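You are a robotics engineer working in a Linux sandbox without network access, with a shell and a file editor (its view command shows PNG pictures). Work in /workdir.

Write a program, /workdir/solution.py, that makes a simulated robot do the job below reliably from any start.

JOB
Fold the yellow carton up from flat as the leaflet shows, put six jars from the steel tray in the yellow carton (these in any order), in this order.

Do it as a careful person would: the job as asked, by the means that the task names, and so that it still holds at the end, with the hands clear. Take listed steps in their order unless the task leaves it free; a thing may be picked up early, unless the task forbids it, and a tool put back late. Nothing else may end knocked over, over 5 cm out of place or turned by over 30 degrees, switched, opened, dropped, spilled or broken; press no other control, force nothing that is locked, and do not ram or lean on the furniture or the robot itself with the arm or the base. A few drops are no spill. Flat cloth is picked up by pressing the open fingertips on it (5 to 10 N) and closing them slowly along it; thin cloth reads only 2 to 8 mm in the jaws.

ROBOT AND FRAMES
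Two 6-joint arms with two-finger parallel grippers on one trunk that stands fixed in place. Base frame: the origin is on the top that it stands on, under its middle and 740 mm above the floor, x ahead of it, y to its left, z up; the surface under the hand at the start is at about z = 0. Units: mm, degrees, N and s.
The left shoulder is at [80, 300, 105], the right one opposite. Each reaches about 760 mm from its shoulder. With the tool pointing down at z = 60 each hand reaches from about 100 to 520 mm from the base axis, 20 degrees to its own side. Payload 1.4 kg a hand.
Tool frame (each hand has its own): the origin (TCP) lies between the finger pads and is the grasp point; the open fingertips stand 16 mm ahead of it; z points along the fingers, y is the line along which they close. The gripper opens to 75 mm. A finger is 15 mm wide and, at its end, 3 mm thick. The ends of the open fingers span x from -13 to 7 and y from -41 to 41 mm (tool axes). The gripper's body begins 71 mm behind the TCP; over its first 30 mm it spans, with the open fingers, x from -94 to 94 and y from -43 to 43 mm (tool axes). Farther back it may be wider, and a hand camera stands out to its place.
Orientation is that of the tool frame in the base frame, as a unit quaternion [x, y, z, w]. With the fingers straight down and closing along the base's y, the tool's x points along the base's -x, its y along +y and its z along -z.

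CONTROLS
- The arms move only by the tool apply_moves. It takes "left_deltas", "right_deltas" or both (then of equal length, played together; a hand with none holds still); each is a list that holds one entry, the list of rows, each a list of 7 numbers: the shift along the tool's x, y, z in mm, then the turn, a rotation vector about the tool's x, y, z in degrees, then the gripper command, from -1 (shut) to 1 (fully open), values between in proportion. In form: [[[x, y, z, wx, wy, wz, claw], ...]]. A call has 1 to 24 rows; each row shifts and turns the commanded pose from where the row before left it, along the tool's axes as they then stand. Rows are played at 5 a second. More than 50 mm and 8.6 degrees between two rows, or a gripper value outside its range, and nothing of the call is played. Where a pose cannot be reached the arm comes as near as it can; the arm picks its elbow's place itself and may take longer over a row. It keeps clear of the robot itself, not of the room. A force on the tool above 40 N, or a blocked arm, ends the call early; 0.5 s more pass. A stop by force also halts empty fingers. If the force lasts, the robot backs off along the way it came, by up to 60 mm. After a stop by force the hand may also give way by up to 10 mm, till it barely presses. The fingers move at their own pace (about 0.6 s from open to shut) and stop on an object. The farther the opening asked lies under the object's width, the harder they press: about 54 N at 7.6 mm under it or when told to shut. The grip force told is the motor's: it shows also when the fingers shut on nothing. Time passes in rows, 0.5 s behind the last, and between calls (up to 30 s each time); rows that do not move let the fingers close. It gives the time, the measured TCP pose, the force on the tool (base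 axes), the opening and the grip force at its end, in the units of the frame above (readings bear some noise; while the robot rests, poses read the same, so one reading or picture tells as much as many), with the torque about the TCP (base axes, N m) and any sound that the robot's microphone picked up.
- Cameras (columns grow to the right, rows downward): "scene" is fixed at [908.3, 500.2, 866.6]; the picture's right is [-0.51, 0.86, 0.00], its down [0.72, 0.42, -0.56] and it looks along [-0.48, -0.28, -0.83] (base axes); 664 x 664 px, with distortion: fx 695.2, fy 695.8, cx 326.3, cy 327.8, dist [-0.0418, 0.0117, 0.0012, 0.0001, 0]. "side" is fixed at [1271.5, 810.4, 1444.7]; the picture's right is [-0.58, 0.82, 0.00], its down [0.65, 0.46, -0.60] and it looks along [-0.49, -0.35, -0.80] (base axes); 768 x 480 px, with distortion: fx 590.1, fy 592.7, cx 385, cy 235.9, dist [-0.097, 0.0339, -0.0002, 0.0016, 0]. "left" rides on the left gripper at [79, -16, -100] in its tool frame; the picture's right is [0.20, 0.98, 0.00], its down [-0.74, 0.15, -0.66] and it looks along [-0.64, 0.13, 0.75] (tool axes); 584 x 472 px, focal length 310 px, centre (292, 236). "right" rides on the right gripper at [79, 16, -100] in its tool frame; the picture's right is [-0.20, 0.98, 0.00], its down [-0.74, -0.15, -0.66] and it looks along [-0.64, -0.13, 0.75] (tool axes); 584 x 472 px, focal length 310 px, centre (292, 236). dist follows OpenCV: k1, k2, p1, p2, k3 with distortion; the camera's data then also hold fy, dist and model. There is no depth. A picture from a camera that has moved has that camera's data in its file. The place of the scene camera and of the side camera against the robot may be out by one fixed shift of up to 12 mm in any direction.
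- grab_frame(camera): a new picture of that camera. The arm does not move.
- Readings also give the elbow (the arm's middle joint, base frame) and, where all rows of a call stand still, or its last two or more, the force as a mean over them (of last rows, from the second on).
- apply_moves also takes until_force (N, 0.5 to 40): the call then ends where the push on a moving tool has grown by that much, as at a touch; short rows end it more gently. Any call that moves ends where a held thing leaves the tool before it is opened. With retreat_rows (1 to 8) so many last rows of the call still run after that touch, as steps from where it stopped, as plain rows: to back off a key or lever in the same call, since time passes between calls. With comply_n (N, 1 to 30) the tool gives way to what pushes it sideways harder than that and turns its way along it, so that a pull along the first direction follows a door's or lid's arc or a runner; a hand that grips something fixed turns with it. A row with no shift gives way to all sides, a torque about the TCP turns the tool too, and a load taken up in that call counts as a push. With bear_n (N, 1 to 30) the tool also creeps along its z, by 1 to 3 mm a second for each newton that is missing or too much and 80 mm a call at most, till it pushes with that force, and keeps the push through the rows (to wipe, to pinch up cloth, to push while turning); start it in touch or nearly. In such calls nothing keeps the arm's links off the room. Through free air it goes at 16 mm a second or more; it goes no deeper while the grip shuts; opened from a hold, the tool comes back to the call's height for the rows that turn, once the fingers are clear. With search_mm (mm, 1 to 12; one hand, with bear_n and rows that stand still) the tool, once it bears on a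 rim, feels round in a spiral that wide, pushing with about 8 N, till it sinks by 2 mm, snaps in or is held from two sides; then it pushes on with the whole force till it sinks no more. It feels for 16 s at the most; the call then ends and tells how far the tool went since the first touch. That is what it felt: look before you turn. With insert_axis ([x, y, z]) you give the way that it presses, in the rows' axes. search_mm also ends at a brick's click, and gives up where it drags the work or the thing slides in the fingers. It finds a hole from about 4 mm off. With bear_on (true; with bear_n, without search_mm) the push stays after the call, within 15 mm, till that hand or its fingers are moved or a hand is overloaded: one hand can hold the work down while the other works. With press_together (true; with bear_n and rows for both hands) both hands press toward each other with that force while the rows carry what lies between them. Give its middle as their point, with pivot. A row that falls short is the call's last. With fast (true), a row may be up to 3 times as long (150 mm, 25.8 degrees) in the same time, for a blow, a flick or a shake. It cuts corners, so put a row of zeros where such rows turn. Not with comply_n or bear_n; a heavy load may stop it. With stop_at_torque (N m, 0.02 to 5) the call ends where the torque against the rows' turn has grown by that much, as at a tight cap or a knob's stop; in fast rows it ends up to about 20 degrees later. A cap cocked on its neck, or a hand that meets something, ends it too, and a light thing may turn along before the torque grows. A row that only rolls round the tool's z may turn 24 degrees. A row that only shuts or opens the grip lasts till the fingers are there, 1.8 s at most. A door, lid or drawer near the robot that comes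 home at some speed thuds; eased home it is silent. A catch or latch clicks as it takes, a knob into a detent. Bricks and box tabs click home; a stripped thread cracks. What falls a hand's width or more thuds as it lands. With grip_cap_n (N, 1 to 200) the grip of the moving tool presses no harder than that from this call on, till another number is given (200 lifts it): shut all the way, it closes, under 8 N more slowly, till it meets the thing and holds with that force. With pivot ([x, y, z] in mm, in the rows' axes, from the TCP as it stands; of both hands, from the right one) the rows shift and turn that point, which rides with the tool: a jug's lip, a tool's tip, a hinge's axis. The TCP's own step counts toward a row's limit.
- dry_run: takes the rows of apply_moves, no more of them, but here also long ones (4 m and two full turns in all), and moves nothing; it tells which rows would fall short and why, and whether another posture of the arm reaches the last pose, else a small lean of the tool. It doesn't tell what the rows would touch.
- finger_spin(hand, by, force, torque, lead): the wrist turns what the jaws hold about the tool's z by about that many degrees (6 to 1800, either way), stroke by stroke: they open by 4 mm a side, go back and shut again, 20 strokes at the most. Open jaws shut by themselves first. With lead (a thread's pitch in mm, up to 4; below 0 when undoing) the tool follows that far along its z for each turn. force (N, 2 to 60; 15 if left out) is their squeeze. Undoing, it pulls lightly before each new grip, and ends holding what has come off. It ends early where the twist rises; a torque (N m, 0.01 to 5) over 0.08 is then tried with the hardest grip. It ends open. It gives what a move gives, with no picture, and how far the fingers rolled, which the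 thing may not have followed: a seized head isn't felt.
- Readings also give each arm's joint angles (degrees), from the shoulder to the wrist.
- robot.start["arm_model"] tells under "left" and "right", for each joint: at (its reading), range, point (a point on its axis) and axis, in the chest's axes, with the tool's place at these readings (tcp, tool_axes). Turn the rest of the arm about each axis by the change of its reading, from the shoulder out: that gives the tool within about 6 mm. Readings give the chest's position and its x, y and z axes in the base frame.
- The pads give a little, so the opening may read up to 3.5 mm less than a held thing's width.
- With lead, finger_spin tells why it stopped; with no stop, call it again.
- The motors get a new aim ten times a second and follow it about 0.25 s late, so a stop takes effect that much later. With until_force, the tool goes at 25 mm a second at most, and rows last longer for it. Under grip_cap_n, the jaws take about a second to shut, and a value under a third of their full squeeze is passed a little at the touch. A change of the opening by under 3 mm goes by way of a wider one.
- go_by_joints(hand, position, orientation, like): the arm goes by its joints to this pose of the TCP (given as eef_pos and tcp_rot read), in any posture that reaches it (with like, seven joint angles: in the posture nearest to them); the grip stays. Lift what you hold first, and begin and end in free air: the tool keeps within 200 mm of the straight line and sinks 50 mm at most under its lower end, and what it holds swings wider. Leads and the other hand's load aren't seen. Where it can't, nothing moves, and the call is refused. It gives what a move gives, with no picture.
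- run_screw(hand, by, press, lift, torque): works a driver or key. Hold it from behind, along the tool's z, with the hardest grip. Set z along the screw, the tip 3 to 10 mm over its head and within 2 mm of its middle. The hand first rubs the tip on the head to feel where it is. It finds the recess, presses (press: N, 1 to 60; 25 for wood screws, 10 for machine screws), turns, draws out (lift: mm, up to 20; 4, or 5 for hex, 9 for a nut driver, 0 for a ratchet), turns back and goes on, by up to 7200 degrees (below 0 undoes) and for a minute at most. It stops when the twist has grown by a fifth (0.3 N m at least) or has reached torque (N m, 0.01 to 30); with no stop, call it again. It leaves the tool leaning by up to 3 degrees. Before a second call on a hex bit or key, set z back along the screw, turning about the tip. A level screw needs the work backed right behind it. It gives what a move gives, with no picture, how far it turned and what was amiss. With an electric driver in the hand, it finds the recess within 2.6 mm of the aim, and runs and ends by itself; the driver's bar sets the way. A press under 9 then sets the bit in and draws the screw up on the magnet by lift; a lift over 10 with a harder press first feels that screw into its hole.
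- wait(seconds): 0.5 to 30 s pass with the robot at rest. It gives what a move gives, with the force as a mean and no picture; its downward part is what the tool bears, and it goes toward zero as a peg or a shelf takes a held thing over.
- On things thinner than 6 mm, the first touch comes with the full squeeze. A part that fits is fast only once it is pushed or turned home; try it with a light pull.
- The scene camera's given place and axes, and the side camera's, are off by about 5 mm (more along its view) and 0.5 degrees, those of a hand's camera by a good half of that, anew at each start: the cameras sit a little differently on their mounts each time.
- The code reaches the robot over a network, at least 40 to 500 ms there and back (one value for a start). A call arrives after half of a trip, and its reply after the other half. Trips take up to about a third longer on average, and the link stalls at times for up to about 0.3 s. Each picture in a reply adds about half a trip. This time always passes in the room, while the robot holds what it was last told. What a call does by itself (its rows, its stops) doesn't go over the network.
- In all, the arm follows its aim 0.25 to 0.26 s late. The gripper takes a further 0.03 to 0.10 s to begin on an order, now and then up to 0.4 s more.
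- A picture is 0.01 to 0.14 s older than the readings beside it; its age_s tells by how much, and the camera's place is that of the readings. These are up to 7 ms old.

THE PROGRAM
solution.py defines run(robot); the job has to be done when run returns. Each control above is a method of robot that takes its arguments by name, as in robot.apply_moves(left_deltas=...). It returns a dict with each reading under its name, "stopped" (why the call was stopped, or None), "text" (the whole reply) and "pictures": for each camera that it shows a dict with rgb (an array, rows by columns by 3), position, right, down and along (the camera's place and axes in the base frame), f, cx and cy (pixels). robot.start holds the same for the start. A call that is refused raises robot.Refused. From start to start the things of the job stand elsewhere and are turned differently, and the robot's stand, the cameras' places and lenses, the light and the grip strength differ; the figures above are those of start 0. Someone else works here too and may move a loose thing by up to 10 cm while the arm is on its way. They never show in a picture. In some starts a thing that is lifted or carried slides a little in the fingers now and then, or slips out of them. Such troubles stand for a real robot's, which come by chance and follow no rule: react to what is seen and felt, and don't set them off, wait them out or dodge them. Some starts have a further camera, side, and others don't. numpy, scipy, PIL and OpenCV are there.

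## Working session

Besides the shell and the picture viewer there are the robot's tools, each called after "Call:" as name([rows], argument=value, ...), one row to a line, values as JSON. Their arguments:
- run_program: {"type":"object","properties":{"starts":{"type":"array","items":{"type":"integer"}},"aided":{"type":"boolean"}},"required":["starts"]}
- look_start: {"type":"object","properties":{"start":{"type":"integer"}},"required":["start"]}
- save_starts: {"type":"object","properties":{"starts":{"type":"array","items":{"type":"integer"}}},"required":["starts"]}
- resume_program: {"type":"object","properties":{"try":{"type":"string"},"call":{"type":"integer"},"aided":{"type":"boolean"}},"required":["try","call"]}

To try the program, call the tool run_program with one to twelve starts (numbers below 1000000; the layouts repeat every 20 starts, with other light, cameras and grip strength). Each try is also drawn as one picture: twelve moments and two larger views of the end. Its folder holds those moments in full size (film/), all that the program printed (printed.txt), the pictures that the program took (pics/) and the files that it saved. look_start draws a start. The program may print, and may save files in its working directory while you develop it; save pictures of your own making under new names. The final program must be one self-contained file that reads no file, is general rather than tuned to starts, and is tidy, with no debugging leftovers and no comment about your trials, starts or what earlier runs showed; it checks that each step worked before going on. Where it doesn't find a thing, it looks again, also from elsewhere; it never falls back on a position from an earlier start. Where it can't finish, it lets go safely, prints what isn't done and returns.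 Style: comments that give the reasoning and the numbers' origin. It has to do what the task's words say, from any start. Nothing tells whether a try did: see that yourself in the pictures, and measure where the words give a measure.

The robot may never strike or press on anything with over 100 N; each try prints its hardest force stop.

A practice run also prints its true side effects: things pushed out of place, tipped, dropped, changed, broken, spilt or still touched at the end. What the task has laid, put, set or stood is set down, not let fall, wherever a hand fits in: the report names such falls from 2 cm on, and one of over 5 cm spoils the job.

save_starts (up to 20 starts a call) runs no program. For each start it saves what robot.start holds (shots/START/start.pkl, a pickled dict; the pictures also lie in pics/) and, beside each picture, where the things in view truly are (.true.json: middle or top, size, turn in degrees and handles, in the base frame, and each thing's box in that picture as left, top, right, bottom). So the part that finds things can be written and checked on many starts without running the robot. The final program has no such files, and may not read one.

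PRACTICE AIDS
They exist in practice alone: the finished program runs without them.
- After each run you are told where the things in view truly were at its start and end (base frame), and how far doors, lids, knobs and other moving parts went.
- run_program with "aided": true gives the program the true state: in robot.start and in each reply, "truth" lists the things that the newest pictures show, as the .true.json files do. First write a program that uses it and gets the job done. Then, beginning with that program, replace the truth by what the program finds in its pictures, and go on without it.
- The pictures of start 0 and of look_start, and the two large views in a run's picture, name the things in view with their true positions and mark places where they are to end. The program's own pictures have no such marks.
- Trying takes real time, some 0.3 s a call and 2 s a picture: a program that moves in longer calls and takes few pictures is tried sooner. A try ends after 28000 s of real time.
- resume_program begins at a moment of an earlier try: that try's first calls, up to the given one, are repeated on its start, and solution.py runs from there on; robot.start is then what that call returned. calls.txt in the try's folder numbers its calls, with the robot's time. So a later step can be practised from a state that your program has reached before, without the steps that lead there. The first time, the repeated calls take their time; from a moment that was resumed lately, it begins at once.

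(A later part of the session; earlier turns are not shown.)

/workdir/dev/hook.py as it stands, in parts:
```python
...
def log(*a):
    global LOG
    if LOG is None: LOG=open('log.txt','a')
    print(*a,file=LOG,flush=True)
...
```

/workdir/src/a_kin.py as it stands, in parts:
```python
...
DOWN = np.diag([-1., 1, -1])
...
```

Call:
run_program(starts=[100,101,102,103,104,105,106,107,108,109], aided=true)

```text
start 100: the program ran to its end; ended at 802 s after 334 calls; force stops 1, the hardest at 40 N; side effects: snack jar was dropped, not set down; snack jar was dropped, not set down; jar was let fall 8 cm into its place; jar was let fall 9 cm into its place; picture: runs/035_start100/film.png
truly, at the start (base frame, mm): yellow carton middle [294.0, 211.0, 2.0], turned -158.0 degrees; jar middle [773.0, 209.0, 54.0], turned -154.0 degrees; yellow carton inside top [295.0, 207.0, 3.0], turned -158.0 degrees; jar middle [687.0, 199.0, 54.0], turned -170.0 degrees; jar middle [763.0, 296.0, 54.0], turned -162.0 degrees; jar middle [677.0, 286.0, 54.0], turned -179.0 degrees; jar middle [697.0, 112.0, 54.0], turned -165.0 degrees; jar middle [783.0, 122.0, 54.0], turned 173.0 degrees; yellow carton left outer wall middle [440.0, 270.0, 2.0], turned to 0.0 degrees (shut 90.0, open 0.0); yellow carton left wall top middle [467.0, 281.0, 2.0], turned to 0.0 degrees (shut 90.0, open 0.0); yellow carton left front ear middle [407.0, 382.0, 2.0], turned to 0.0 degrees (shut 90.0, open 0.0); yellow carton left inner wall middle [495.0, 292.0, 2.0], turned to 0.0 degrees (shut 90.0, open 0.0); yellow carton front wall middle [249.0, 320.0, 2.0], turned to 0.0 degrees (shut 90.0, open 0.0); yellow carton left back ear middle [495.0, 166.0, 2.0], turned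 to 0.0 degrees (shut 90.0, open 0.0); leaflet middle [344.0, -99.0, 133.0], turned -178.0 degrees; yellow carton back wall middle [338.0, 101.0, 2.0], turned to 0.0 degrees (shut 90.0, open 0.0)
truly, at the end (base frame, mm): yellow carton middle [329.0, 220.0, 2.0], turned 82.0 degrees; jar middle [339.0, 298.0, 53.0], turned 178.0 degrees; yellow carton inside top [325.0, 220.0, 3.0], turned 82.0 degrees; jar middle [279.0, 228.0, 53.0], turned 179.0 degrees; jar middle [325.0, 142.0, 53.0], turned 178.0 degrees; jar middle [352.0, 215.0, 53.0], turned -161.0 degrees; jar middle [670.0, 266.0, 54.0], turned 135.0 degrees; jar middle [797.0, 110.0, 54.0], turned 176.0 degrees; steel tray middle [739.0, 189.0, 7.0], turned -170.0 degrees; leaflet middle [344.0, -99.0, 133.0], turned -178.0 degrees; yellow carton front wall middle [422.0, 207.0, 28.0], turned to 86.0 degrees (shut 90.0, open 0.0); yellow carton left front ear middle [363.0, 86.0, 30.0], turned to 89.7 degrees (shut 90.0, open 0.0); yellow carton right front ear middle [397.0, 339.0, 30.0], turned to 89.7 degrees (shut 90.0, open 0.0); yellow carton left wall top middle [312.0, 93.0, 55.0], turned to 80.2 degrees (shut 90.0, open 0.0); yellow carton left inner wall middle [313.0, 97.0, 30.0], turned to 98.9 degrees (shut 90.0, open 0.0); yellow carton left outer wall middle [312.0, 90.0, 28.0], turned to 89.5 degrees (shut 90.0, open 0.0)
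truly, parts that move: yellow carton left outer wall turns from 90 (shut) to 0 (open) degrees: 0 at the start, 0 to 92.9 on the way, 89.5 at the end; yellow carton left wall top turns from 90 (shut) to 0 (open) degrees: 0 at the start, 0 to 92 on the way, 80.2 at the end; yellow carton left front ear turns from 90 (shut) to 0 (open) degrees: 0 at the start, -8.6 to 150.4 on the way, 89.7 at the end; yellow carton left inner wall turns from 90 (shut) to 0 (open) degrees: 0 at the start, 0 to 112.4 on the way, 98.9 at the end; yellow carton front wall turns from 90 (shut) to 0 (open) degrees: 0 at the start, 0 to 140.4 on the way, 86 at the end; yellow carton left back ear turns from 90 (shut) to 0 (open) degrees: 0 at the start, -0.7 to 149.1 on the way, 89.7 at the end; yellow carton back wall turns from 90 (shut) to 0 (open) degrees: 0 at the start, -0.1 to 140.9 on the way, 86 at the end; yellow carton right outer wall turns from 90 (shut) to 0 (open) degrees: 0 at the start, 0 to 90.5 on the way, 89.5 at the end

start 101: the program ran to its end; ended at 2394 s after 960 calls; force stops 0; side effects: snack jar was dropped, not set down; jar was let fall 8 cm into its place; picture: runs/035_start101/film.png
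truly, at the start (base frame, mm): yellow carton middle [283.0, 186.0, 2.0], turned -179.0 degrees; jar middle [696.0, 50.0, 54.0], turned 110.0 degrees; yellow carton inside top [283.0, 182.0, 3.0], turned -179.0 degrees; jar middle [606.0, 134.0, 54.0], turned 99.0 degrees; jar middle [782.0, 138.0, 54.0], turned 85.0 degrees; jar middle [608.0, 48.0, 54.0], turned 77.0 degrees; jar middle [694.0, 136.0, 54.0], turned 94.0 degrees; jar middle [784.0, 52.0, 54.0], turned 102.0 degrees; yellow carton left front ear middle [449.0, 307.0, 2.0], turned to 0.0 degrees (shut 90.0, open 0.0); yellow carton left outer wall middle [440.0, 190.0, 2.0], turned to 0.0 degrees (shut 90.0, open 0.0); yellow carton front wall middle [280.0, 304.0, 2.0], turned to 0.0 degrees (shut 90.0, open 0.0); yellow carton left wall top middle [470.0, 191.0, 2.0], turned to 0.0 degrees (shut 90.0, open 0.0); yellow carton left inner wall middle [499.0, 192.0, 2.0], turned to 0.0 degrees (shut 90.0, open 0.0); leaflet middle [380.0, -115.0, 133.0], turned 180.0 degrees; yellow carton left back ear middle [455.0, 74.0, 2.0], turned to 0.0 degrees (shut 90.0, open 0.0); yellow carton back wall middle [286.0, 68.0, 2.0], turned to 0.0 degrees (shut 90.0, open 0.0)
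truly, at the end (base frame, mm): yellow carton middle [215.0, 98.0, 2.0], turned 51.0 degrees; jar middle [208.0, 182.0, 29.0], turned 141.0 degrees; yellow carton inside top [212.0, 100.0, 3.0], turned 51.0 degrees; jar middle [442.0, 51.0, 50.0], turned -118.0 degrees; jar middle [365.0, 327.0, 50.0], turned 31.0 degrees; jar middle [304.0, 144.0, 29.0], turned 51.0 degrees; jar middle [760.0, 169.0, 54.0], turned 94.0 degrees; jar middle [777.0, 84.0, 54.0], turned 110.0 degrees; leaflet middle [373.0, -150.0, 133.0], turned -177.0 degrees; yellow carton back wall middle [142.0, 156.0, 28.0], turned to 85.3 degrees (shut 90.0, open 0.0); yellow carton right wall top middle [295.0, 197.0, 55.0], turned to 84.7 degrees (shut 90.0, open 0.0); yellow carton left wall top middle [135.0, -2.0, 55.0], turned to 80.1 degrees (shut 90.0, open 0.0); yellow carton right back ear middle [254.0, 230.0, 30.0], turned to 89.7 degrees (shut 90.0, open 0.0); yellow carton right inner wall middle [292.0, 194.0, 29.0], turned to 94.5 degrees (shut 90.0, open 0.0); yellow carton left back ear middle [95.0, 30.0, 30.0], turned to 89.7 degrees (shut 90.0, open 0.0); yellow carton right outer wall middle [297.0, 200.0, 28.0], turned to 89.5 degrees (shut 90.0, open 0.0)
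truly, parts that move: yellow carton left front ear turns from 90 (shut) to 0 (open) degrees: 0 at the start, -6.7 to 148.3 on the way, 89.7 at the end; yellow carton left outer wall turns from 90 (shut) to 0 (open) degrees: 0 at the start, 0 to 94.1 on the way, 89.5 at the end; yellow carton front wall turns from 90 (shut) to 0 (open) degrees: 0 at the start, 0 to 139.4 on the way, 85.8 at the end; yellow carton left wall top turns from 90 (shut) to 0 (open) degrees: 0 at the start, 0 to 96.9 on the way, 80.1 at the end; yellow carton left inner wall turns from 90 (shut) to 0 (open) degrees: 0 at the start, 0 to 111.5 on the way, 99 at the end; yellow carton left back ear turns from 90 (shut) to 0 (open) degrees: 0 at the start, -1.3 to 153.1 on the way, 89.7 at the end; yellow carton back wall turns from 90 (shut) to 0 (open) degrees: 0 at the start, -0.1 to 136.1 on the way, 85.3 at the end; yellow carton right outer wall turns from 90 (shut) to 0 (open) degrees: 0 at the start, 0 to 91.2 on the way, 89.5 at the end

start 102: the program ran to its end; ended at 1204 s after 671 calls; force stops 0; side effects: snack jar on the floor; snack jar was dropped, not set down; snack jar was dropped, not set down; jar was let fall 8 cm into its place; picture: runs/035_start102/film.png
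truly, at the start (base frame, mm): yellow carton middle [304.0, 216.0, 2.0], turned -174.0 degrees; jar middle [624.0, 223.0, 54.0], turned 174.0 degrees; yellow carton inside top [305.0, 213.0, 3.0], turned -174.0 degrees; jar middle [710.0, 135.0, 54.0], turned -161.0 degrees; jar middle [710.0, 223.0, 54.0], turned -169.0 degrees; jar middle [624.0, 135.0, 54.0], turned -177.0 degrees; jar middle [710.0, 47.0, 54.0], turned 166.0 degrees; jar middle [624.0, 47.0, 54.0], turned -172.0 degrees; yellow carton left front ear middle [461.0, 349.0, 2.0], turned to 0.0 degrees (shut 90.0, open 0.0); yellow carton left outer wall middle [461.0, 232.0, 2.0], turned to 0.0 degrees (shut 90.0, open 0.0); yellow carton left wall top middle [491.0, 235.0, 2.0], turned to 0.0 degrees (shut 90.0, open 0.0); yellow carton front wall middle [292.0, 334.0, 2.0], turned to 0.0 degrees (shut 90.0, open 0.0); yellow carton left inner wall middle [520.0, 238.0, 2.0], turned to 0.0 degrees (shut 90.0, open 0.0); leaflet middle [311.0, -99.0, 133.0], turned 173.0 degrees; yellow carton left back ear middle [484.0, 117.0, 2.0], turned to 0.0 degrees (shut 90.0, open 0.0); yellow carton back wall middle [316.0, 99.0, 2.0], turned to 0.0 degrees (shut 90.0, open 0.0)
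truly, at the end (base frame, mm): yellow carton middle [328.0, 193.0, 2.0], turned 73.0 degrees; jar middle [377.0, 203.0, 53.0], turned 164.0 degrees; yellow carton inside top [324.0, 194.0, 3.0], turned 73.0 degrees; jar middle [291.0, 226.0, 53.0], turned -177.0 degrees; jar middle [490.0, 465.0, -690.0], turned 32.0 degrees; jar middle [252.0, 143.0, 53.0], turned 103.0 degrees; jar middle [310.0, 284.0, 53.0], turned -173.0 degrees; jar middle [388.0, 260.0, 53.0], turned -19.0 degrees; yellow carton back wall middle [239.0, 220.0, 28.0], turned to 85.5 degrees (shut 90.0, open 0.0); yellow carton right wall top middle [365.0, 316.0, 55.0], turned to 80.5 degrees (shut 90.0, open 0.0); yellow carton right back ear middle [315.0, 330.0, 30.0], turned to 89.7 degrees (shut 90.0, open 0.0); yellow carton right inner wall middle [364.0, 312.0, 30.0], turned to 98.6 degrees (shut 90.0, open 0.0); yellow carton left wall top middle [292.0, 71.0, 55.0], turned to 82.8 degrees (shut 90.0, open 0.0); yellow carton left back ear middle [242.0, 86.0, 30.0], turned to 89.7 degrees (shut 90.0, open 0.0); yellow carton right outer wall middle [366.0, 319.0, 28.0], turned to 89.5 degrees (shut 90.0, open 0.0); leaflet middle [311.0, -99.0, 133.0], turned 173.0 degrees
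truly, parts that move: yellow carton left front ear turns from 90 (shut) to 0 (open) degrees: 0 at the start, -1.8 to 154.7 on the way, 89.7 at the end; yellow carton left outer wall turns from 90 (shut) to 0 (open) degrees: 0 at the start, 0 to 93.6 on the way, 89.5 at the end; yellow carton left wall top turns from 90 (shut) to 0 (open) degrees: 0 at the start, 0 to 96 on the way, 82.8 at the end; yellow carton front wall turns from 90 (shut) to 0 (open) degrees: 0 at the start, 0 to 135.8 on the way, 85.7 at the end; yellow carton left inner wall turns from 90 (shut) to 0 (open) degrees: 0 at the start, 0 to 112.1 on the way, 96.4 at the end; yellow carton left back ear turns from 90 (shut) to 0 (open) degrees: 0 at the start, -3.8 to 153.7 on the way, 89.7 at the end; yellow carton back wall turns from 90 (shut) to 0 (open) degrees: 0 at the start, -0.1 to 137.3 on the way, 85.5 at the end; yellow carton right outer wall turns from 90 (shut) to 0 (open) degrees: 0 at the start, -0.1 to 90.6 on the way, 89.5 at the end

start 103: the program ran to its end; ended at 714 s after 353 calls; force stops 0; side effects: snack jar was dropped, not set down; snack jar was dropped, not set down; jar was let fall 9 cm into its place; jar was let fall 8 cm into its place; picture: runs/035_start103/film.png
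truly, at the start (base frame, mm): yellow carton middle [315.0, 213.0, 2.0], turned -161.0 degrees; jar middle [757.0, 192.0, 54.0], turned 8.0 degrees; yellow carton inside top [316.0, 210.0, 3.0], turned -161.0 degrees; jar middle [664.0, 272.0, 54.0], turned -9.0 degrees; jar middle [750.0, 279.0, 54.0], turned 13.0 degrees; jar middle [765.0, 104.0, 54.0], turned -1.0 degrees; jar middle [672.0, 184.0, 54.0], turned 24.0 degrees; jar middle [680.0, 96.0, 54.0], turned 16.0 degrees; yellow carton left outer wall middle [464.0, 264.0, 2.0], turned to 0.0 degrees (shut 90.0, open 0.0); yellow carton left front ear middle [438.0, 378.0, 2.0], turned to 0.0 degrees (shut 90.0, open 0.0); yellow carton left wall top middle [493.0, 273.0, 2.0], turned to 0.0 degrees (shut 90.0, open 0.0); yellow carton left inner wall middle [520.0, 282.0, 2.0], turned to 0.0 degrees (shut 90.0, open 0.0); yellow carton front wall middle [277.0, 325.0, 2.0], turned to 0.0 degrees (shut 90.0, open 0.0); leaflet middle [394.0, -113.0, 133.0], turned 173.0 degrees; yellow carton left back ear middle [512.0, 157.0, 2.0], turned to 0.0 degrees (shut 90.0, open 0.0); yellow carton back wall middle [353.0, 101.0, 2.0], turned to 0.0 degrees (shut 90.0, open 0.0)
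truly, at the end (base frame, mm): yellow carton middle [331.0, 210.0, 2.0], turned 91.0 degrees; jar middle [345.0, 277.0, 53.0], turned -13.0 degrees; yellow carton inside top [327.0, 210.0, 3.0], turned 91.0 degrees; jar middle [269.0, 299.0, 53.0], turned 42.0 degrees; jar middle [275.0, 214.0, 53.0], turned 66.0 degrees; jar middle [640.0, 269.0, 54.0], turned 26.0 degrees; jar middle [388.0, 172.0, 53.0], turned -16.0 degrees; jar middle [275.0, 143.0, 53.0], turned -23.0 degrees; steel tray middle [709.0, 194.0, 7.0], turned 15.0 degrees; leaflet middle [394.0, -113.0, 133.0], turned 173.0 degrees; yellow carton front wall middle [424.0, 212.0, 28.0], turned to 86.2 degrees (shut 90.0, open 0.0); yellow carton left front ear middle [385.0, 84.0, 29.0], turned to 89.7 degrees (shut 90.0, open 0.0); yellow carton left wall top middle [333.0, 83.0, 55.0], turned to 80.6 degrees (shut 90.0, open 0.0); yellow carton left inner wall middle [333.0, 86.0, 30.0], turned to 98.5 degrees (shut 90.0, open 0.0); yellow carton left outer wall middle [333.0, 79.0, 28.0], turned to 89.5 degrees (shut 90.0, open 0.0); yellow carton right front ear middle [381.0, 339.0, 29.0], turned to 89.7 degrees (shut 90.0, open 0.0)
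truly, parts that move: yellow carton left outer wall turns from 90 (shut) to 0 (open) degrees: 0 at the start, 0 to 93.5 on the way, 89.5 at the end; yellow carton left front ear turns from 90 (shut) to 0 (open) degrees: 0 at the start, -8.8 to 154.6 on the way, 89.7 at the end; yellow carton left wall top turns from 90 (shut) to 0 (open) degrees: 0 at the start, -0.1 to 96.9 on the way, 80.6 at the end; yellow carton left inner wall turns from 90 (shut) to 0 (open) degrees: 0 at the start, 0 to 112.8 on the way, 98.5 at the end; yellow carton front wall turns from 90 (shut) to 0 (open) degrees: 0 at the start, 0 to 140.4 on the way, 86.2 at the end; yellow carton left back ear turns from 90 (shut) to 0 (open) degrees: 0 at the start, -0.9 to 155.8 on the way, 89.7 at the end; yellow carton back wall turns from 90 (shut) to 0 (open) degrees: 0 at the start, -0.1 to 139.4 on the way, 86.1 at the end; yellow carton right outer wall turns from 90 (shut) to 0 (open) degrees: 0 at the start, 0 to 91.3 on the way, 89.5 at the end

start 104: the program ran to its end; ended at 1334 s after 682 calls; force stops 0; side effects: snack jar was dropped, not set down; snack jar was dropped, not set down; jar was let fall 8 cm into its place; jar was let fall 14 cm into its place; picture: runs/035_start104/film.png
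truly, at the start (base frame, mm): yellow carton middle [285.0, 172.0, 2.0], turned -171.0 degrees; jar middle [694.0, 274.0, 54.0], turned -164.0 degrees; yellow carton inside top [286.0, 168.0, 3.0], turned -171.0 degrees; jar middle [702.0, 186.0, 54.0], turned -156.0 degrees; jar middle [616.0, 179.0, 54.0], turned -172.0 degrees; jar middle [710.0, 99.0, 54.0], turned 171.0 degrees; jar middle [624.0, 91.0, 54.0], turned -167.0 degrees; jar middle [608.0, 267.0, 54.0], turned 179.0 degrees; yellow carton left front ear middle [433.0, 315.0, 2.0], turned to 0.0 degrees (shut 90.0, open 0.0); yellow carton left outer wall middle [441.0, 198.0, 2.0], turned to 0.0 degrees (shut 90.0, open 0.0); yellow carton left wall top middle [470.0, 203.0, 2.0], turned to 0.0 degrees (shut 90.0, open 0.0); yellow carton left inner wall middle [499.0, 208.0, 2.0], turned to 0.0 degrees (shut 90.0, open 0.0); yellow carton front wall middle [266.0, 289.0, 2.0], turned to 0.0 degrees (shut 90.0, open 0.0); leaflet middle [351.0, -98.0, 133.0], turned 177.0 degrees; yellow carton left back ear middle [471.0, 85.0, 2.0], turned to 0.0 degrees (shut 90.0, open 0.0); yellow carton back wall middle [305.0, 55.0, 2.0], turned to 0.0 degrees (shut 90.0, open 0.0)
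truly, at the end (base frame, mm): yellow carton middle [336.0, 200.0, 2.0], turned 74.0 degrees; jar middle [404.0, 253.0, 53.0], turned 169.0 degrees; yellow carton inside top [332.0, 201.0, 3.0], turned 74.0 degrees; jar middle [287.0, 217.0, 53.0], turned 177.0 degrees; jar middle [307.0, 293.0, 53.0], turned 149.0 degrees; jar middle [351.0, 226.0, 29.0], turned -137.0 degrees; jar middle [326.0, 116.0, 53.0], turned -164.0 degrees; jar middle [264.0, 145.0, 53.0], turned 124.0 degrees; yellow carton back wall middle [246.0, 225.0, 28.0], turned to 86.1 degrees (shut 90.0, open 0.0); yellow carton right wall top middle [371.0, 323.0, 55.0], turned to 80.5 degrees (shut 90.0, open 0.0); yellow carton left wall top middle [302.0, 77.0, 55.0], turned to 80.5 degrees (shut 90.0, open 0.0); yellow carton right back ear middle [321.0, 337.0, 30.0], turned to 89.7 degrees (shut 90.0, open 0.0); yellow carton left back ear middle [252.0, 91.0, 30.0], turned to 89.7 degrees (shut 90.0, open 0.0); leaflet middle [351.0, -98.0, 133.0], turned 177.0 degrees; yellow carton right inner wall middle [370.0, 320.0, 30.0], turned to 98.6 degrees (shut 90.0, open 0.0); yellow carton left inner wall middle [303.0, 81.0, 30.0], turned to 98.6 degrees (shut 90.0, open 0.0)
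truly, parts that move: yellow carton left front ear turns from 90 (shut) to 0 (open) degrees: 0 at the start, -5 to 154.1 on the way, 89.7 at the end; yellow carton left outer wall turns from 90 (shut) to 0 (open) degrees: 0 at the start, 0 to 93.2 on the way, 89.5 at the end; yellow carton left wall top turns from 90 (shut) to 0 (open) degrees: 0 at the start, 0 to 94.5 on the way, 80.5 at the end; yellow carton left inner wall turns from 90 (shut) to 0 (open) degrees: 0 at the start, 0 to 114.8 on the way, 98.6 at the end; yellow carton front wall turns from 90 (shut) to 0 (open) degrees: 0 at the start, 0 to 138.1 on the way, 86 at the end; yellow carton left back ear turns from 90 (shut) to 0 (open) degrees: 0 at the start, -9.3 to 148.1 on the way, 89.7 at the end; yellow carton back wall turns from 90 (shut) to 0 (open) degrees: 0 at the start, -0.1 to 140.7 on the way, 86.1 at the end; yellow carton right outer wall turns from 90 (shut) to 0 (open) degrees: 0 at the start, -0.3 to 92.5 on the way, 89.5 at the end

start 105: the program ran to its end; ended at 910 s after 447 calls; force stops 1, the hardest at 40 N; side effects: snack jar was dropped, not set down; jar was let fall 8 cm into its place; picture: runs/035_start105/film.png
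truly, at the start (base frame, mm): yellow carton middle [280.0, 232.0, 2.0], turned -164.0 degrees; jar middle [724.0, 299.0, 54.0], turned -1.0 degrees; yellow carton inside top [282.0, 228.0, 3.0], turned -164.0 degrees; jar middle [625.0, 226.0, 54.0], turned 10.0 degrees; jar middle [709.0, 212.0, 54.0], turned -6.0 degrees; jar middle [695.0, 125.0, 54.0], turned -15.0 degrees; jar middle [610.0, 139.0, 54.0], turned 2.0 degrees; jar middle [639.0, 313.0, 54.0], turned -23.0 degrees; yellow carton left outer wall middle [432.0, 275.0, 2.0], turned to 0.0 degrees (shut 90.0, open 0.0); yellow carton left wall top middle [461.0, 283.0, 2.0], turned to 0.0 degrees (shut 90.0, open 0.0); yellow carton left inner wall middle [489.0, 291.0, 2.0], turned to 0.0 degrees (shut 90.0, open 0.0); yellow carton left front ear middle [411.0, 390.0, 2.0], turned to 0.0 degrees (shut 90.0, open 0.0); yellow carton left back ear middle [475.0, 165.0, 2.0], turned to 0.0 degrees (shut 90.0, open 0.0); yellow carton front wall middle [248.0, 345.0, 2.0], turned to 0.0 degrees (shut 90.0, open 0.0); yellow carton back wall middle [313.0, 118.0, 2.0], turned to 0.0 degrees (shut 90.0, open 0.0); leaflet middle [343.0, -88.0, 133.0], turned 178.0 degrees
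truly, at the end (base frame, mm): yellow carton middle [362.0, 206.0, 2.0], turned 88.0 degrees; jar middle [324.0, 285.0, 53.0], turned 106.0 degrees; jar middle [338.0, 218.0, 53.0], turned -47.0 degrees; jar middle [306.0, 135.0, 53.0], turned -19.0 degrees; jar middle [394.0, 284.0, 53.0], turned -116.0 degrees; jar middle [404.0, 203.0, 53.0], turned -16.0 degrees; jar middle [390.0, 130.0, 53.0], turned -33.0 degrees; yellow carton left wall top middle [357.0, 78.0, 55.0], turned to 81.0 degrees (shut 90.0, open 0.0); yellow carton left inner wall middle [357.0, 82.0, 29.0], turned to 98.1 degrees (shut 90.0, open 0.0); yellow carton left outer wall middle [357.0, 75.0, 28.0], turned to 89.5 degrees (shut 90.0, open 0.0); yellow carton left front ear middle [408.0, 76.0, 29.0], turned to 89.7 degrees (shut 90.0, open 0.0); yellow carton left back ear middle [305.0, 80.0, 30.0], turned to 89.7 degrees (shut 90.0, open 0.0); yellow carton front wall middle [455.0, 202.0, 28.0], turned to 86.4 degrees (shut 90.0, open 0.0); yellow carton back wall middle [268.0, 209.0, 28.0], turned to 86.1 degrees (shut 90.0, open 0.0); yellow carton right wall top middle [366.0, 333.0, 55.0], turned to 80.4 degrees (shut 90.0, open 0.0); yellow carton right inner wall middle [366.0, 330.0, 30.0], turned to 98.7 degrees (shut 90.0, open 0.0)
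truly, parts that move: yellow carton left outer wall turns from 90 (shut) to 0 (open) degrees: 0 at the start, 0 to 94.6 on the way, 89.5 at the end; yellow carton left wall top turns from 90 (shut) to 0 (open) degrees: 0 at the start, -0.2 to 97 on the way, 81 at the end; yellow carton left inner wall turns from 90 (shut) to 0 (open) degrees: 0 at the start, 0 to 108.5 on the way, 98.1 at the end; yellow carton left front ear turns from 90 (shut) to 0 (open) degrees: 0 at the start, -2 to 155.3 on the way, 89.7 at the end; yellow carton left back ear turns from 90 (shut) to 0 (open) degrees: 0 at the start, -0.7 to 153.7 on the way, 89.7 at the end; yellow carton front wall turns from 90 (shut) to 0 (open) degrees: 0 at the start, 0 to 135.9 on the way, 86.4 at the end; yellow carton back wall turns from 90 (shut) to 0 (open) degrees: 0 at the start, -0.1 to 134.6 on the way, 86.1 at the end; yellow carton right outer wall turns from 90 (shut) to 0 (open) degrees: 0 at the start, 0 to 92.7 on the way, 89.5 at the end

start 106: the program ran to its end; ended at 925 s after 399 calls; force stops 0; side effects: snack jar was dropped, not set down; jar was let fall 11 cm into its place; picture: runs/035_start106/film.png
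truly, at the start (base frame, mm): yellow carton middle [347.0, 211.0, 2.0], turned -159.0 degrees; jar middle [810.0, 113.0, 54.0], turned -14.0 degrees; yellow carton inside top [348.0, 207.0, 3.0], turned -159.0 degrees; jar middle [835.0, 287.0, 54.0], turned 0.0 degrees; jar middle [750.0, 299.0, 54.0], turned -22.0 degrees; jar middle [822.0, 200.0, 54.0], turned -5.0 degrees; jar middle [737.0, 212.0, 54.0], turned 11.0 degrees; jar middle [724.0, 125.0, 54.0], turned 3.0 degrees; yellow carton front wall middle [304.0, 321.0, 2.0], turned to 0.0 degrees (shut 90.0, open 0.0); yellow carton left outer wall middle [493.0, 268.0, 2.0], turned to 0.0 degrees (shut 90.0, open 0.0); yellow carton left front ear middle [462.0, 381.0, 2.0], turned to 0.0 degrees (shut 90.0, open 0.0); yellow carton left wall top middle [521.0, 279.0, 2.0], turned to 0.0 degrees (shut 90.0, open 0.0); yellow carton left inner wall middle [549.0, 289.0, 2.0], turned to 0.0 degrees (shut 90.0, open 0.0); yellow carton back wall middle [389.0, 101.0, 2.0], turned to 0.0 degrees (shut 90.0, open 0.0); leaflet middle [499.0, -109.0, 133.0], turned 173.0 degrees; yellow carton left back ear middle [546.0, 163.0, 2.0], turned to 0.0 degrees (shut 90.0, open 0.0)
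truly, at the end (base frame, mm): yellow carton middle [393.0, 222.0, 2.0], turned 94.0 degrees; jar middle [332.0, 252.0, 53.0], turned 177.0 degrees; yellow carton inside top [389.0, 221.0, 3.0], turned 94.0 degrees; jar middle [352.0, 199.0, 53.0], turned -4.0 degrees; jar middle [355.0, 132.0, 53.0], turned -147.0 degrees; jar middle [360.0, 314.0, 53.0], turned 52.0 degrees; jar middle [450.0, 302.0, 53.0], turned 0.0 degrees; jar middle [433.0, 149.0, 53.0], turned 25.0 degrees; leaflet middle [499.0, -109.0, 133.0], turned 173.0 degrees; yellow carton right back ear middle [333.0, 346.0, 29.0], turned to 89.7 degrees (shut 90.0, open 0.0); yellow carton back wall middle [300.0, 216.0, 28.0], turned to 86.3 degrees (shut 90.0, open 0.0); yellow carton right wall top middle [385.0, 349.0, 55.0], turned to 80.8 degrees (shut 90.0, open 0.0); yellow carton right outer wall middle [385.0, 352.0, 28.0], turned to 89.5 degrees (shut 90.0, open 0.0); yellow carton right inner wall middle [385.0, 345.0, 30.0], turned to 98.3 degrees (shut 90.0, open 0.0); yellow carton right front ear middle [436.0, 352.0, 30.0], turned to 89.7 degrees (shut 90.0, open 0.0); yellow carton left wall top middle [402.0, 94.0, 55.0], turned to 80.6 degrees (shut 90.0, open 0.0)
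truly, parts that move: yellow carton front wall turns from 90 (shut) to 0 (open) degrees: 0 at the start, 0 to 139.1 on the way, 86 at the end; yellow carton left outer wall turns from 90 (shut) to 0 (open) degrees: 0 at the start, -0.1 to 94.2 on the way, 89.5 at the end; yellow carton left front ear turns from 90 (shut) to 0 (open) degrees: 0 at the start, -6.5 to 139.8 on the way, 89.7 at the end; yellow carton left wall top turns from 90 (shut) to 0 (open) degrees: 0 at the start, 0 to 97.6 on the way, 80.6 at the end; yellow carton left inner wall turns from 90 (shut) to 0 (open) degrees: 0 at the start, 0 to 108.4 on the way, 98.5 at the end; yellow carton back wall turns from 90 (shut) to 0 (open) degrees: 0 at the start, -0.1 to 137.3 on the way, 86.3 at the end; yellow carton left back ear turns from 90 (shut) to 0 (open) degrees: 0 at the start, -0.9 to 147.5 on the way, 89.7 at the end; yellow carton right outer wall turns from 90 (shut) to 0 (open) degrees: 0 at the start, 0 to 90.7 on the way, 89.5 at the end

start 107: the program ran to its end; ended at 1389 s after 699 calls; force stops 0; side effects: jar tray was pushed out of place; jar was let fall 4 cm into its place; picture: runs/035_start107/film.png
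truly, at the start (base frame, mm): yellow carton middle [376.0, 190.0, 2.0], turned -176.0 degrees; jar middle [696.0, 234.0, 54.0], turned -19.0 degrees; yellow carton inside top [376.0, 186.0, 3.0], turned -176.0 degrees; jar middle [774.0, 138.0, 54.0], turned -2.0 degrees; jar middle [766.0, 50.0, 54.0], turned -11.0 degrees; jar middle [782.0, 226.0, 54.0], turned 3.0 degrees; jar middle [680.0, 58.0, 54.0], turned 6.0 degrees; jar middle [688.0, 146.0, 54.0], turned 14.0 degrees; yellow carton front wall middle [368.0, 308.0, 2.0], turned to 0.0 degrees (shut 90.0, open 0.0); yellow carton left front ear middle [537.0, 318.0, 2.0], turned to 0.0 degrees (shut 90.0, open 0.0); yellow carton left outer wall middle [533.0, 201.0, 2.0], turned to 0.0 degrees (shut 90.0, open 0.0); leaflet middle [333.0, -115.0, 133.0], turned 176.0 degrees; yellow carton left wall top middle [563.0, 203.0, 2.0], turned to 0.0 degrees (shut 90.0, open 0.0); yellow carton right front ear middle [199.0, 295.0, 2.0], turned to 0.0 degrees (shut 90.0, open 0.0); yellow carton right outer wall middle [219.0, 179.0, 2.0], turned to 0.0 degrees (shut 90.0, open 0.0); yellow carton left inner wall middle [592.0, 205.0, 2.0], turned to 0.0 degrees (shut 90.0, open 0.0)
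truly, at the end (base frame, mm): yellow carton middle [305.0, 242.0, 2.0], turned 88.0 degrees; jar middle [247.0, 340.0, 53.0], turned 39.0 degrees; yellow carton inside top [301.0, 242.0, 3.0], turned 88.0 degrees; jar middle [248.0, 239.0, 53.0], turned -168.0 degrees; jar middle [734.0, 143.0, 54.0], turned 6.0 degrees; jar middle [736.0, 220.0, 54.0], turned 15.0 degrees; jar middle [276.0, 296.0, 53.0], turned 24.0 degrees; jar middle [704.0, 51.0, 54.0], turned -10.0 degrees; steel tray middle [669.0, 141.0, 7.0], turned -3.0 degrees; leaflet middle [331.0, -136.0, 133.0], turned -180.0 degrees; yellow carton front wall middle [399.0, 239.0, 28.0], turned to 86.0 degrees (shut 90.0, open 0.0); yellow carton left front ear middle [353.0, 113.0, 30.0], turned to 89.7 degrees (shut 90.0, open 0.0); yellow carton left wall top middle [301.0, 115.0, 55.0], turned to 81.6 degrees (shut 90.0, open 0.0); yellow carton left inner wall middle [301.0, 118.0, 29.0], turned to 97.6 degrees (shut 90.0, open 0.0); yellow carton left outer wall middle [301.0, 111.0, 28.0], turned to 89.5 degrees (shut 90.0, open 0.0); orange t-shirt middle [968.0, 94.0, 34.0]
truly, parts that move: yellow carton front wall turns from 90 (shut) to 0 (open) degrees: 0 at the start, 0 to 136.1 on the way, 86 at the end; yellow carton left front ear turns from 90 (shut) to 0 (open) degrees: 0 at the start, -2.1 to 152 on the way, 89.7 at the end; yellow carton left outer wall turns from 90 (shut) to 0 (open) degrees: 0 at the start, 0 to 92.9 on the way, 89.5 at the end; yellow carton left wall top turns from 90 (shut) to 0 (open) degrees: 0 at the start, 0 to 93.9 on the way, 81.6 at the end; yellow carton right front ear turns from 90 (shut) to 0 (open) degrees: 0 at the start, -2.1 to 155.4 on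 the way, 89.7 at the end; yellow carton right outer wall turns from 90 (shut) to 0 (open) degrees: 0 at the start, 0 to 91.5 on the way, 89.5 at the end; yellow carton left inner wall turns from 90 (shut) to 0 (open) degrees: 0 at the start, 0 to 112.1 on the way, 97.6 at the end; yellow carton back wall turns from 90 (shut) to 0 (open) degrees: 0 at the start, -0.1 to 140.7 on the way, 86 at the end

start 108: the program ran to its end; ended at 1654 s after 784 calls; force stops 0; side effects: snack jar was dropped, not set down; jar was let fall 8 cm into its place; picture: runs/035_start108/film.png
truly, at the start (base frame, mm): yellow carton middle [293.0, 197.0, 2.0], turned 179.0 degrees; jar middle [710.0, 294.0, 54.0], turned 161.0 degrees; jar middle [794.0, 275.0, 54.0], turned 178.0 degrees; jar middle [755.0, 104.0, 54.0], turned 153.0 degrees; jar middle [691.0, 208.0, 54.0], turned 170.0 degrees; jar middle [775.0, 189.0, 54.0], turned -174.0 degrees; jar middle [671.0, 123.0, 54.0], turned 175.0 degrees; yellow carton left front ear middle [464.0, 311.0, 2.0], turned to 0.0 degrees (shut 90.0, open 0.0); yellow carton front wall middle [295.0, 315.0, 2.0], turned to 0.0 degrees (shut 90.0, open 0.0); yellow carton left outer wall middle [450.0, 194.0, 2.0], turned to 0.0 degrees (shut 90.0, open 0.0); yellow carton left wall top middle [480.0, 194.0, 2.0], turned to 0.0 degrees (shut 90.0, open 0.0); leaflet middle [362.0, -116.0, 133.0], turned -178.0 degrees; yellow carton left inner wall middle [510.0, 193.0, 2.0], turned to 0.0 degrees (shut 90.0, open 0.0); yellow carton left back ear middle [460.0, 77.0, 2.0], turned to 0.0 degrees (shut 90.0, open 0.0); yellow carton back wall middle [291.0, 79.0, 2.0], turned to 0.0 degrees (shut 90.0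, open 0.0); yellow carton right front ear middle [126.0, 317.0, 2.0], turned to 0.0 degrees (shut 90.0, open 0.0)
truly, at the end (base frame, mm): yellow carton middle [356.0, 218.0, 2.0], turned 89.0 degrees; jar middle [142.0, 301.0, 26.0], turned -169.0 degrees; yellow carton inside top [352.0, 218.0, 3.0], turned 89.0 degrees; jar middle [198.0, 323.0, 26.0], turned 5.0 degrees; jar middle [303.0, 305.0, 53.0], turned -163.0 degrees; jar middle [381.0, 302.0, 53.0], turned 140.0 degrees; jar middle [292.0, 230.0, 53.0], turned 145.0 degrees; jar middle [326.0, 148.0, 53.0], turned 171.0 degrees; yellow carton back wall middle [262.0, 219.0, 28.0], turned to 86.0 degrees (shut 90.0, open 0.0); leaflet middle [362.0, -116.0, 133.0], turned -178.0 degrees; yellow carton right back ear middle [305.0, 346.0, 30.0], turned to 89.7 degrees (shut 90.0, open 0.0); yellow carton right wall top middle [357.0, 346.0, 55.0], turned to 81.0 degrees (shut 90.0, open 0.0); yellow carton right inner wall middle [357.0, 342.0, 29.0], turned to 98.2 degrees (shut 90.0, open 0.0); yellow carton right outer wall middle [357.0, 349.0, 28.0], turned to 89.5 degrees (shut 90.0, open 0.0); yellow carton left back ear middle [303.0, 91.0, 30.0], turned to 89.7 degrees (shut 90.0, open 0.0); yellow carton left wall top middle [355.0, 91.0, 55.0], turned to 80.9 degrees (shut 90.0, open 0.0)
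truly, parts that move: yellow carton left front ear turns from 90 (shut) to 0 (open) degrees: 0 at the start, -2.2 to 148.8 on the way, 89.7 at the end; yellow carton front wall turns from 90 (shut) to 0 (open) degrees: 0 at the start, 0 to 136.2 on the way, 86 at the end; yellow carton left outer wall turns from 90 (shut) to 0 (open) degrees: 0 at the start, -0.1 to 94.9 on the way, 89.5 at the end; yellow carton left wall top turns from 90 (shut) to 0 (open) degrees: 0 at the start, 0 to 93.5 on the way, 80.9 at the end; yellow carton left inner wall turns from 90 (shut) to 0 (open) degrees: 0 at the start, 0 to 113 on the way, 98.2 at the end; yellow carton left back ear turns from 90 (shut) to 0 (open) degrees: 0 at the start, -1.8 to 151.9 on the way, 89.7 at the end; yellow carton back wall turns from 90 (shut) to 0 (open) degrees: 0 at the start, -0.1 to 135.9 on the way, 86 at the end; yellow carton right front ear turns from 90 (shut) to 0 (open) degrees: 0 at the start, -2.2 to 156.1 on the way, 89.7 at the end

start 109: the program ran to its end; ended at 1382 s after 675 calls; force stops 0; side effects: snack jar was dropped, not set down; jar was let fall 7 cm into its place; picture: runs/035_start109/film.png
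truly, at the start (base frame, mm): yellow carton middle [331.0, 206.0, 2.0], turned -172.0 degrees; jar middle [766.0, 54.0, 54.0], turned 7.0 degrees; yellow carton inside top [332.0, 202.0, 3.0], turned -172.0 degrees; jar middle [680.0, 49.0, 54.0], turned 23.0 degrees; jar middle [761.0, 142.0, 54.0], turned 12.0 degrees; jar middle [686.0, -39.0, 54.0], turned 15.0 degrees; jar middle [675.0, 137.0, 54.0], turned -10.0 degrees; jar middle [772.0, -34.0, 54.0], turned -2.0 degrees; yellow carton front wall middle [315.0, 323.0, 2.0], turned to 0.0 degrees (shut 90.0, open 0.0); yellow carton left front ear middle [482.0, 345.0, 2.0], turned to 0.0 degrees (shut 90.0, open 0.0); yellow carton left outer wall middle [487.0, 228.0, 2.0], turned to 0.0 degrees (shut 90.0, open 0.0); yellow carton left wall top middle [517.0, 232.0, 2.0], turned to 0.0 degrees (shut 90.0, open 0.0); yellow carton left inner wall middle [546.0, 236.0, 2.0], turned to 0.0 degrees (shut 90.0, open 0.0); leaflet middle [323.0, -94.0, 133.0], turned -173.0 degrees; yellow carton back wall middle [348.0, 89.0, 2.0], turned to 0.0 degrees (shut 90.0, open 0.0); yellow carton left back ear middle [515.0, 114.0, 2.0], turned to 0.0 degrees (shut 90.0, open 0.0)
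truly, at the end (base frame, mm): yellow carton middle [307.0, 213.0, 2.0], turned 75.0 degrees; jar middle [336.0, 281.0, 29.0], turned -113.0 degrees; yellow carton inside top [303.0, 214.0, 3.0], turned 75.0 degrees; jar middle [680.0, 37.0, 54.0], turned 16.0 degrees; jar middle [769.0, 121.0, 54.0], turned 6.0 degrees; jar middle [675.0, -51.0, 54.0], turned 8.0 degrees; jar middle [761.0, -55.0, 54.0], turned -9.0 degrees; jar middle [766.0, 33.0, 54.0], turned 0.0 degrees; yellow carton right wall top middle [340.0, 337.0, 55.0], turned to 80.3 degrees (shut 90.0, open 0.0); yellow carton right inner wall middle [339.0, 333.0, 30.0], turned to 98.8 degrees (shut 90.0, open 0.0); yellow carton right outer wall middle [341.0, 340.0, 28.0], turned to 89.5 degrees (shut 90.0, open 0.0); yellow carton right back ear middle [290.0, 350.0, 30.0], turned to 89.7 degrees (shut 90.0, open 0.0); yellow carton right front ear middle [390.0, 323.0, 30.0], turned to 89.7 degrees (shut 90.0, open 0.0); yellow carton back wall middle [217.0, 238.0, 28.0], turned to 86.0 degrees (shut 90.0, open 0.0); yellow carton front wall middle [397.0, 189.0, 28.0], turned to 86.1 degrees (shut 90.0, open 0.0); leaflet middle [323.0, -95.0, 133.0], turned -173.0 degrees
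truly, parts that move: yellow carton front wall turns from 90 (shut) to 0 (open) degrees: 0 at the start, 0 to 142.5 on the way, 86.1 at the end; yellow carton left front ear turns from 90 (shut) to 0 (open) degrees: 0 at the start, -13.2 to 147.7 on the way, 89.7 at the end; yellow carton left outer wall turns from 90 (shut) to 0 (open) degrees: 0 at the start, 0 to 94.1 on the way, 89.5 at the end; yellow carton left wall top turns from 90 (shut) to 0 (open) degrees: 0 at the start, -0.3 to 97.5 on the way, 80.8 at the end; yellow carton left inner wall turns from 90 (shut) to 0 (open) degrees: 0 at the start, 0 to 109.1 on the way, 98.3 at the end; yellow carton back wall turns from 90 (shut) to 0 (open) degrees: 0 at the start, -0.1 to 137.5 on the way, 86 at the end; yellow carton left back ear turns from 90 (shut) to 0 (open) degrees: 0 at the start, -0.9 to 154.6 on the way, 89.7 at the end; yellow carton right outer wall turns from 90 (shut) to 0 (open) degrees: 0 at the start, 0 to 91.3 on the way, 89.5 at the end
```

```bash
cd /workdir; cat > J <<'E'
#!/bin/bash
# J start [n lines]: jar story
d=$(ls -d /workdir/runs/${R:-*}_start$1 | tail -1)
awk '/^FOLDED/{f=1} f' $d/log.txt | awk '/ see /{ m=""; n=split($0,a," "); for(i=1;i<=n;i++) if (a[i] ~ /DOWN/) {sub(/.*DOWN/,"",a[i]); m=m" D"a[i]}; last=m; next } /SEARCH/{print $0, last; next} /^>>|INJECT|TROUBLE|righting|plan room|FAIL|DONE|stopped/{print}' | sed -E 's/ cpu[0-9]+//; s/ [0-9.]+s$//; s/ [0-9.]+s  D/ D/; s/  +/ /g; s/\| .*stopped in row/STOP/' | tr '\n' ' ' | sed -E 's/>> /\n/g; s/move_jar/j/g; s/plan room/r/g; s/ tilt /t/g; s/ top [0-9]+//g; s/INJECT drop at/DROP/g; s/SEARCH jars/S/g; s/ slot /→/g' | cut -c1-${4:-330} | sed -n "${2:-1},${3:-12}p"; echo
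E
chmod +x J; for s in 100 103; do echo == $s; ./J $s 1 20; done
```

```text
== 100

carry @173 
draw_tray @180 
j [564,266] @188  r 10t20→[298,304,87]  DROP 12 [319,301,164]  S [570,179] [658,180] [660,87] [571,87] [659,270] [339,302] fallen 1.7s  
j [570,179] @207  r 10t25→[287,227,87] 
j [564,91] @216  r 10t30→[277,150,87]  DROP 12 [300,145,163]  S [658,180] [660,87] [659,271] [278,233] [339,302] [326,146] fallen 1.6s  
j [659,271] @235  r 10t40→[370,216,87] 
j [650,179] @244  r 2t40→[265,141,87]  r 10t40→[564,266,87]  DROP 3 [624,196,140]  S [659,88] [351,219] [278,232] [340,301] [326,146] fallen [614,263,145,-4] D[609,261,30]t90y58.0 
right_jar [614,263,145,-4] @267  righting grip [586,282,31] z [ 5 -2 -8] gap 75 q [1,38,81,28,79,-32] -> [600,180,87] z [ 2 -8 -5] q [-5,54,64,46,31,111]  S [608,178] [660,87] [351,218] [278,232] [340,302] [326,146] fallen 1.1s  
j [608,178] @291  r -4  r 10t35→[564,266,87] 
j [553,267] @302  r -4  r -4  TROUBLE j a jar is out of reach 
j [553,267] @304  r -4  r -4  TROUBLE j a jar is out of reach 
j [553,267] @306  r -4  r -4  TROUBLE j a jar is out of reach 
j [553,267] @308  r -4  r -4  TROUBLE j a jar is out of reach 
j [553,267] @310  r -4  r -4  TROUBLE j a jar is out of reach 
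j [553,267] @312  r -4  r -4  TROUBLE j a jar is out of reach 
j [553,267] @314  r -4  r -4  TROUBLE j a jar is out of reach 
j [553,267] @316  r -4  r -4  TROUBLE j a jar is out of reach 
j [553,267] @318  r -4  r -4  TROUBLE j a jar is out of reach 
j [553,267] @320  r -4  r -4  TROUBLE j a jar is out of reach 

== 103

draw_tray @170 
j [557,251] @177  r 10t20→[274,289,87]  DROP 11 [319,283,173]  S [562,162] [651,159] [647,69] [559,72] [654,249] [333,278] fallen 1.8s  
j [562,162] @196  r 10t25→[264,299,87] 
j [551,76] @205  r 10t30→[275,211,87]  DROP 7 [406,147,172]  S [650,159] [647,68] [655,249] [333,278] [257,301] fallen [562,119,14,1] D[559,123,30]t90y101.0 
right_jar [562,119,14,1] @228  righting grip [591,126,36] z [ 6 2 -8] gap 75 q [23,45,68,29,114,31] -> [559,170,35] z [ 2 -6 -7] q [7,43,71,46,52,-80]  S [650,160] [652,68] [655,250] [333,278] [258,302] fallen [561,207,272,2] D[560,206,30]t90y-2.0 
right_jar [561,207,272,2] @255  righting grip [560,170,38] z [ 3 3 -9] gap 75 q [26,58,44,66,116,-58] -> [574,117,89] z [ 8 5 -3] q [33,35,89,2,147,35]  S [577,123] [651,159] [653,67] [333,278] [657,250] [257,301] fallen 1.7s  
j [577,123] @278  r 10t30→[275,211,87] 
j [643,249] @287  r 10t40→[275,133,87]  DROP 11 [334,152,167]  S [650,159] [652,67] [374,174] [333,278] [257,301] [261,217] fallen 1.1s  
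j [650,159] @306  r 10t40→[276,133,87] 
j [641,73] @315  r -4  r 10t45→[556,251,87] 
j [552,252] @326  r -4  r -4  TROUBLE j a jar is out of reach 
j [552,252] @328  r -4  r -4  TROUBLE j a jar is out of reach 
j [552,252] @330  r -4  r -4  TROUBLE j a jar is out of reach 
j [552,252] @332  r -4  r -4  TROUBLE j a jar is out of reach 
j [552,252] @334  r -4  r -4  TROUBLE j a jar is out of reach 
j [552,252] @336  r -4  r -4  TROUBLE j a jar is out of reach 
j [552,252] @338  r -4  r -4  TROUBLE j a jar is out of reach 
j [552,252] @340  r -4  r -4  TROUBLE j a jar is out of reach 
j [552,252] @342  r -4  r -4  TROUBLE j a jar is out of reach 
```

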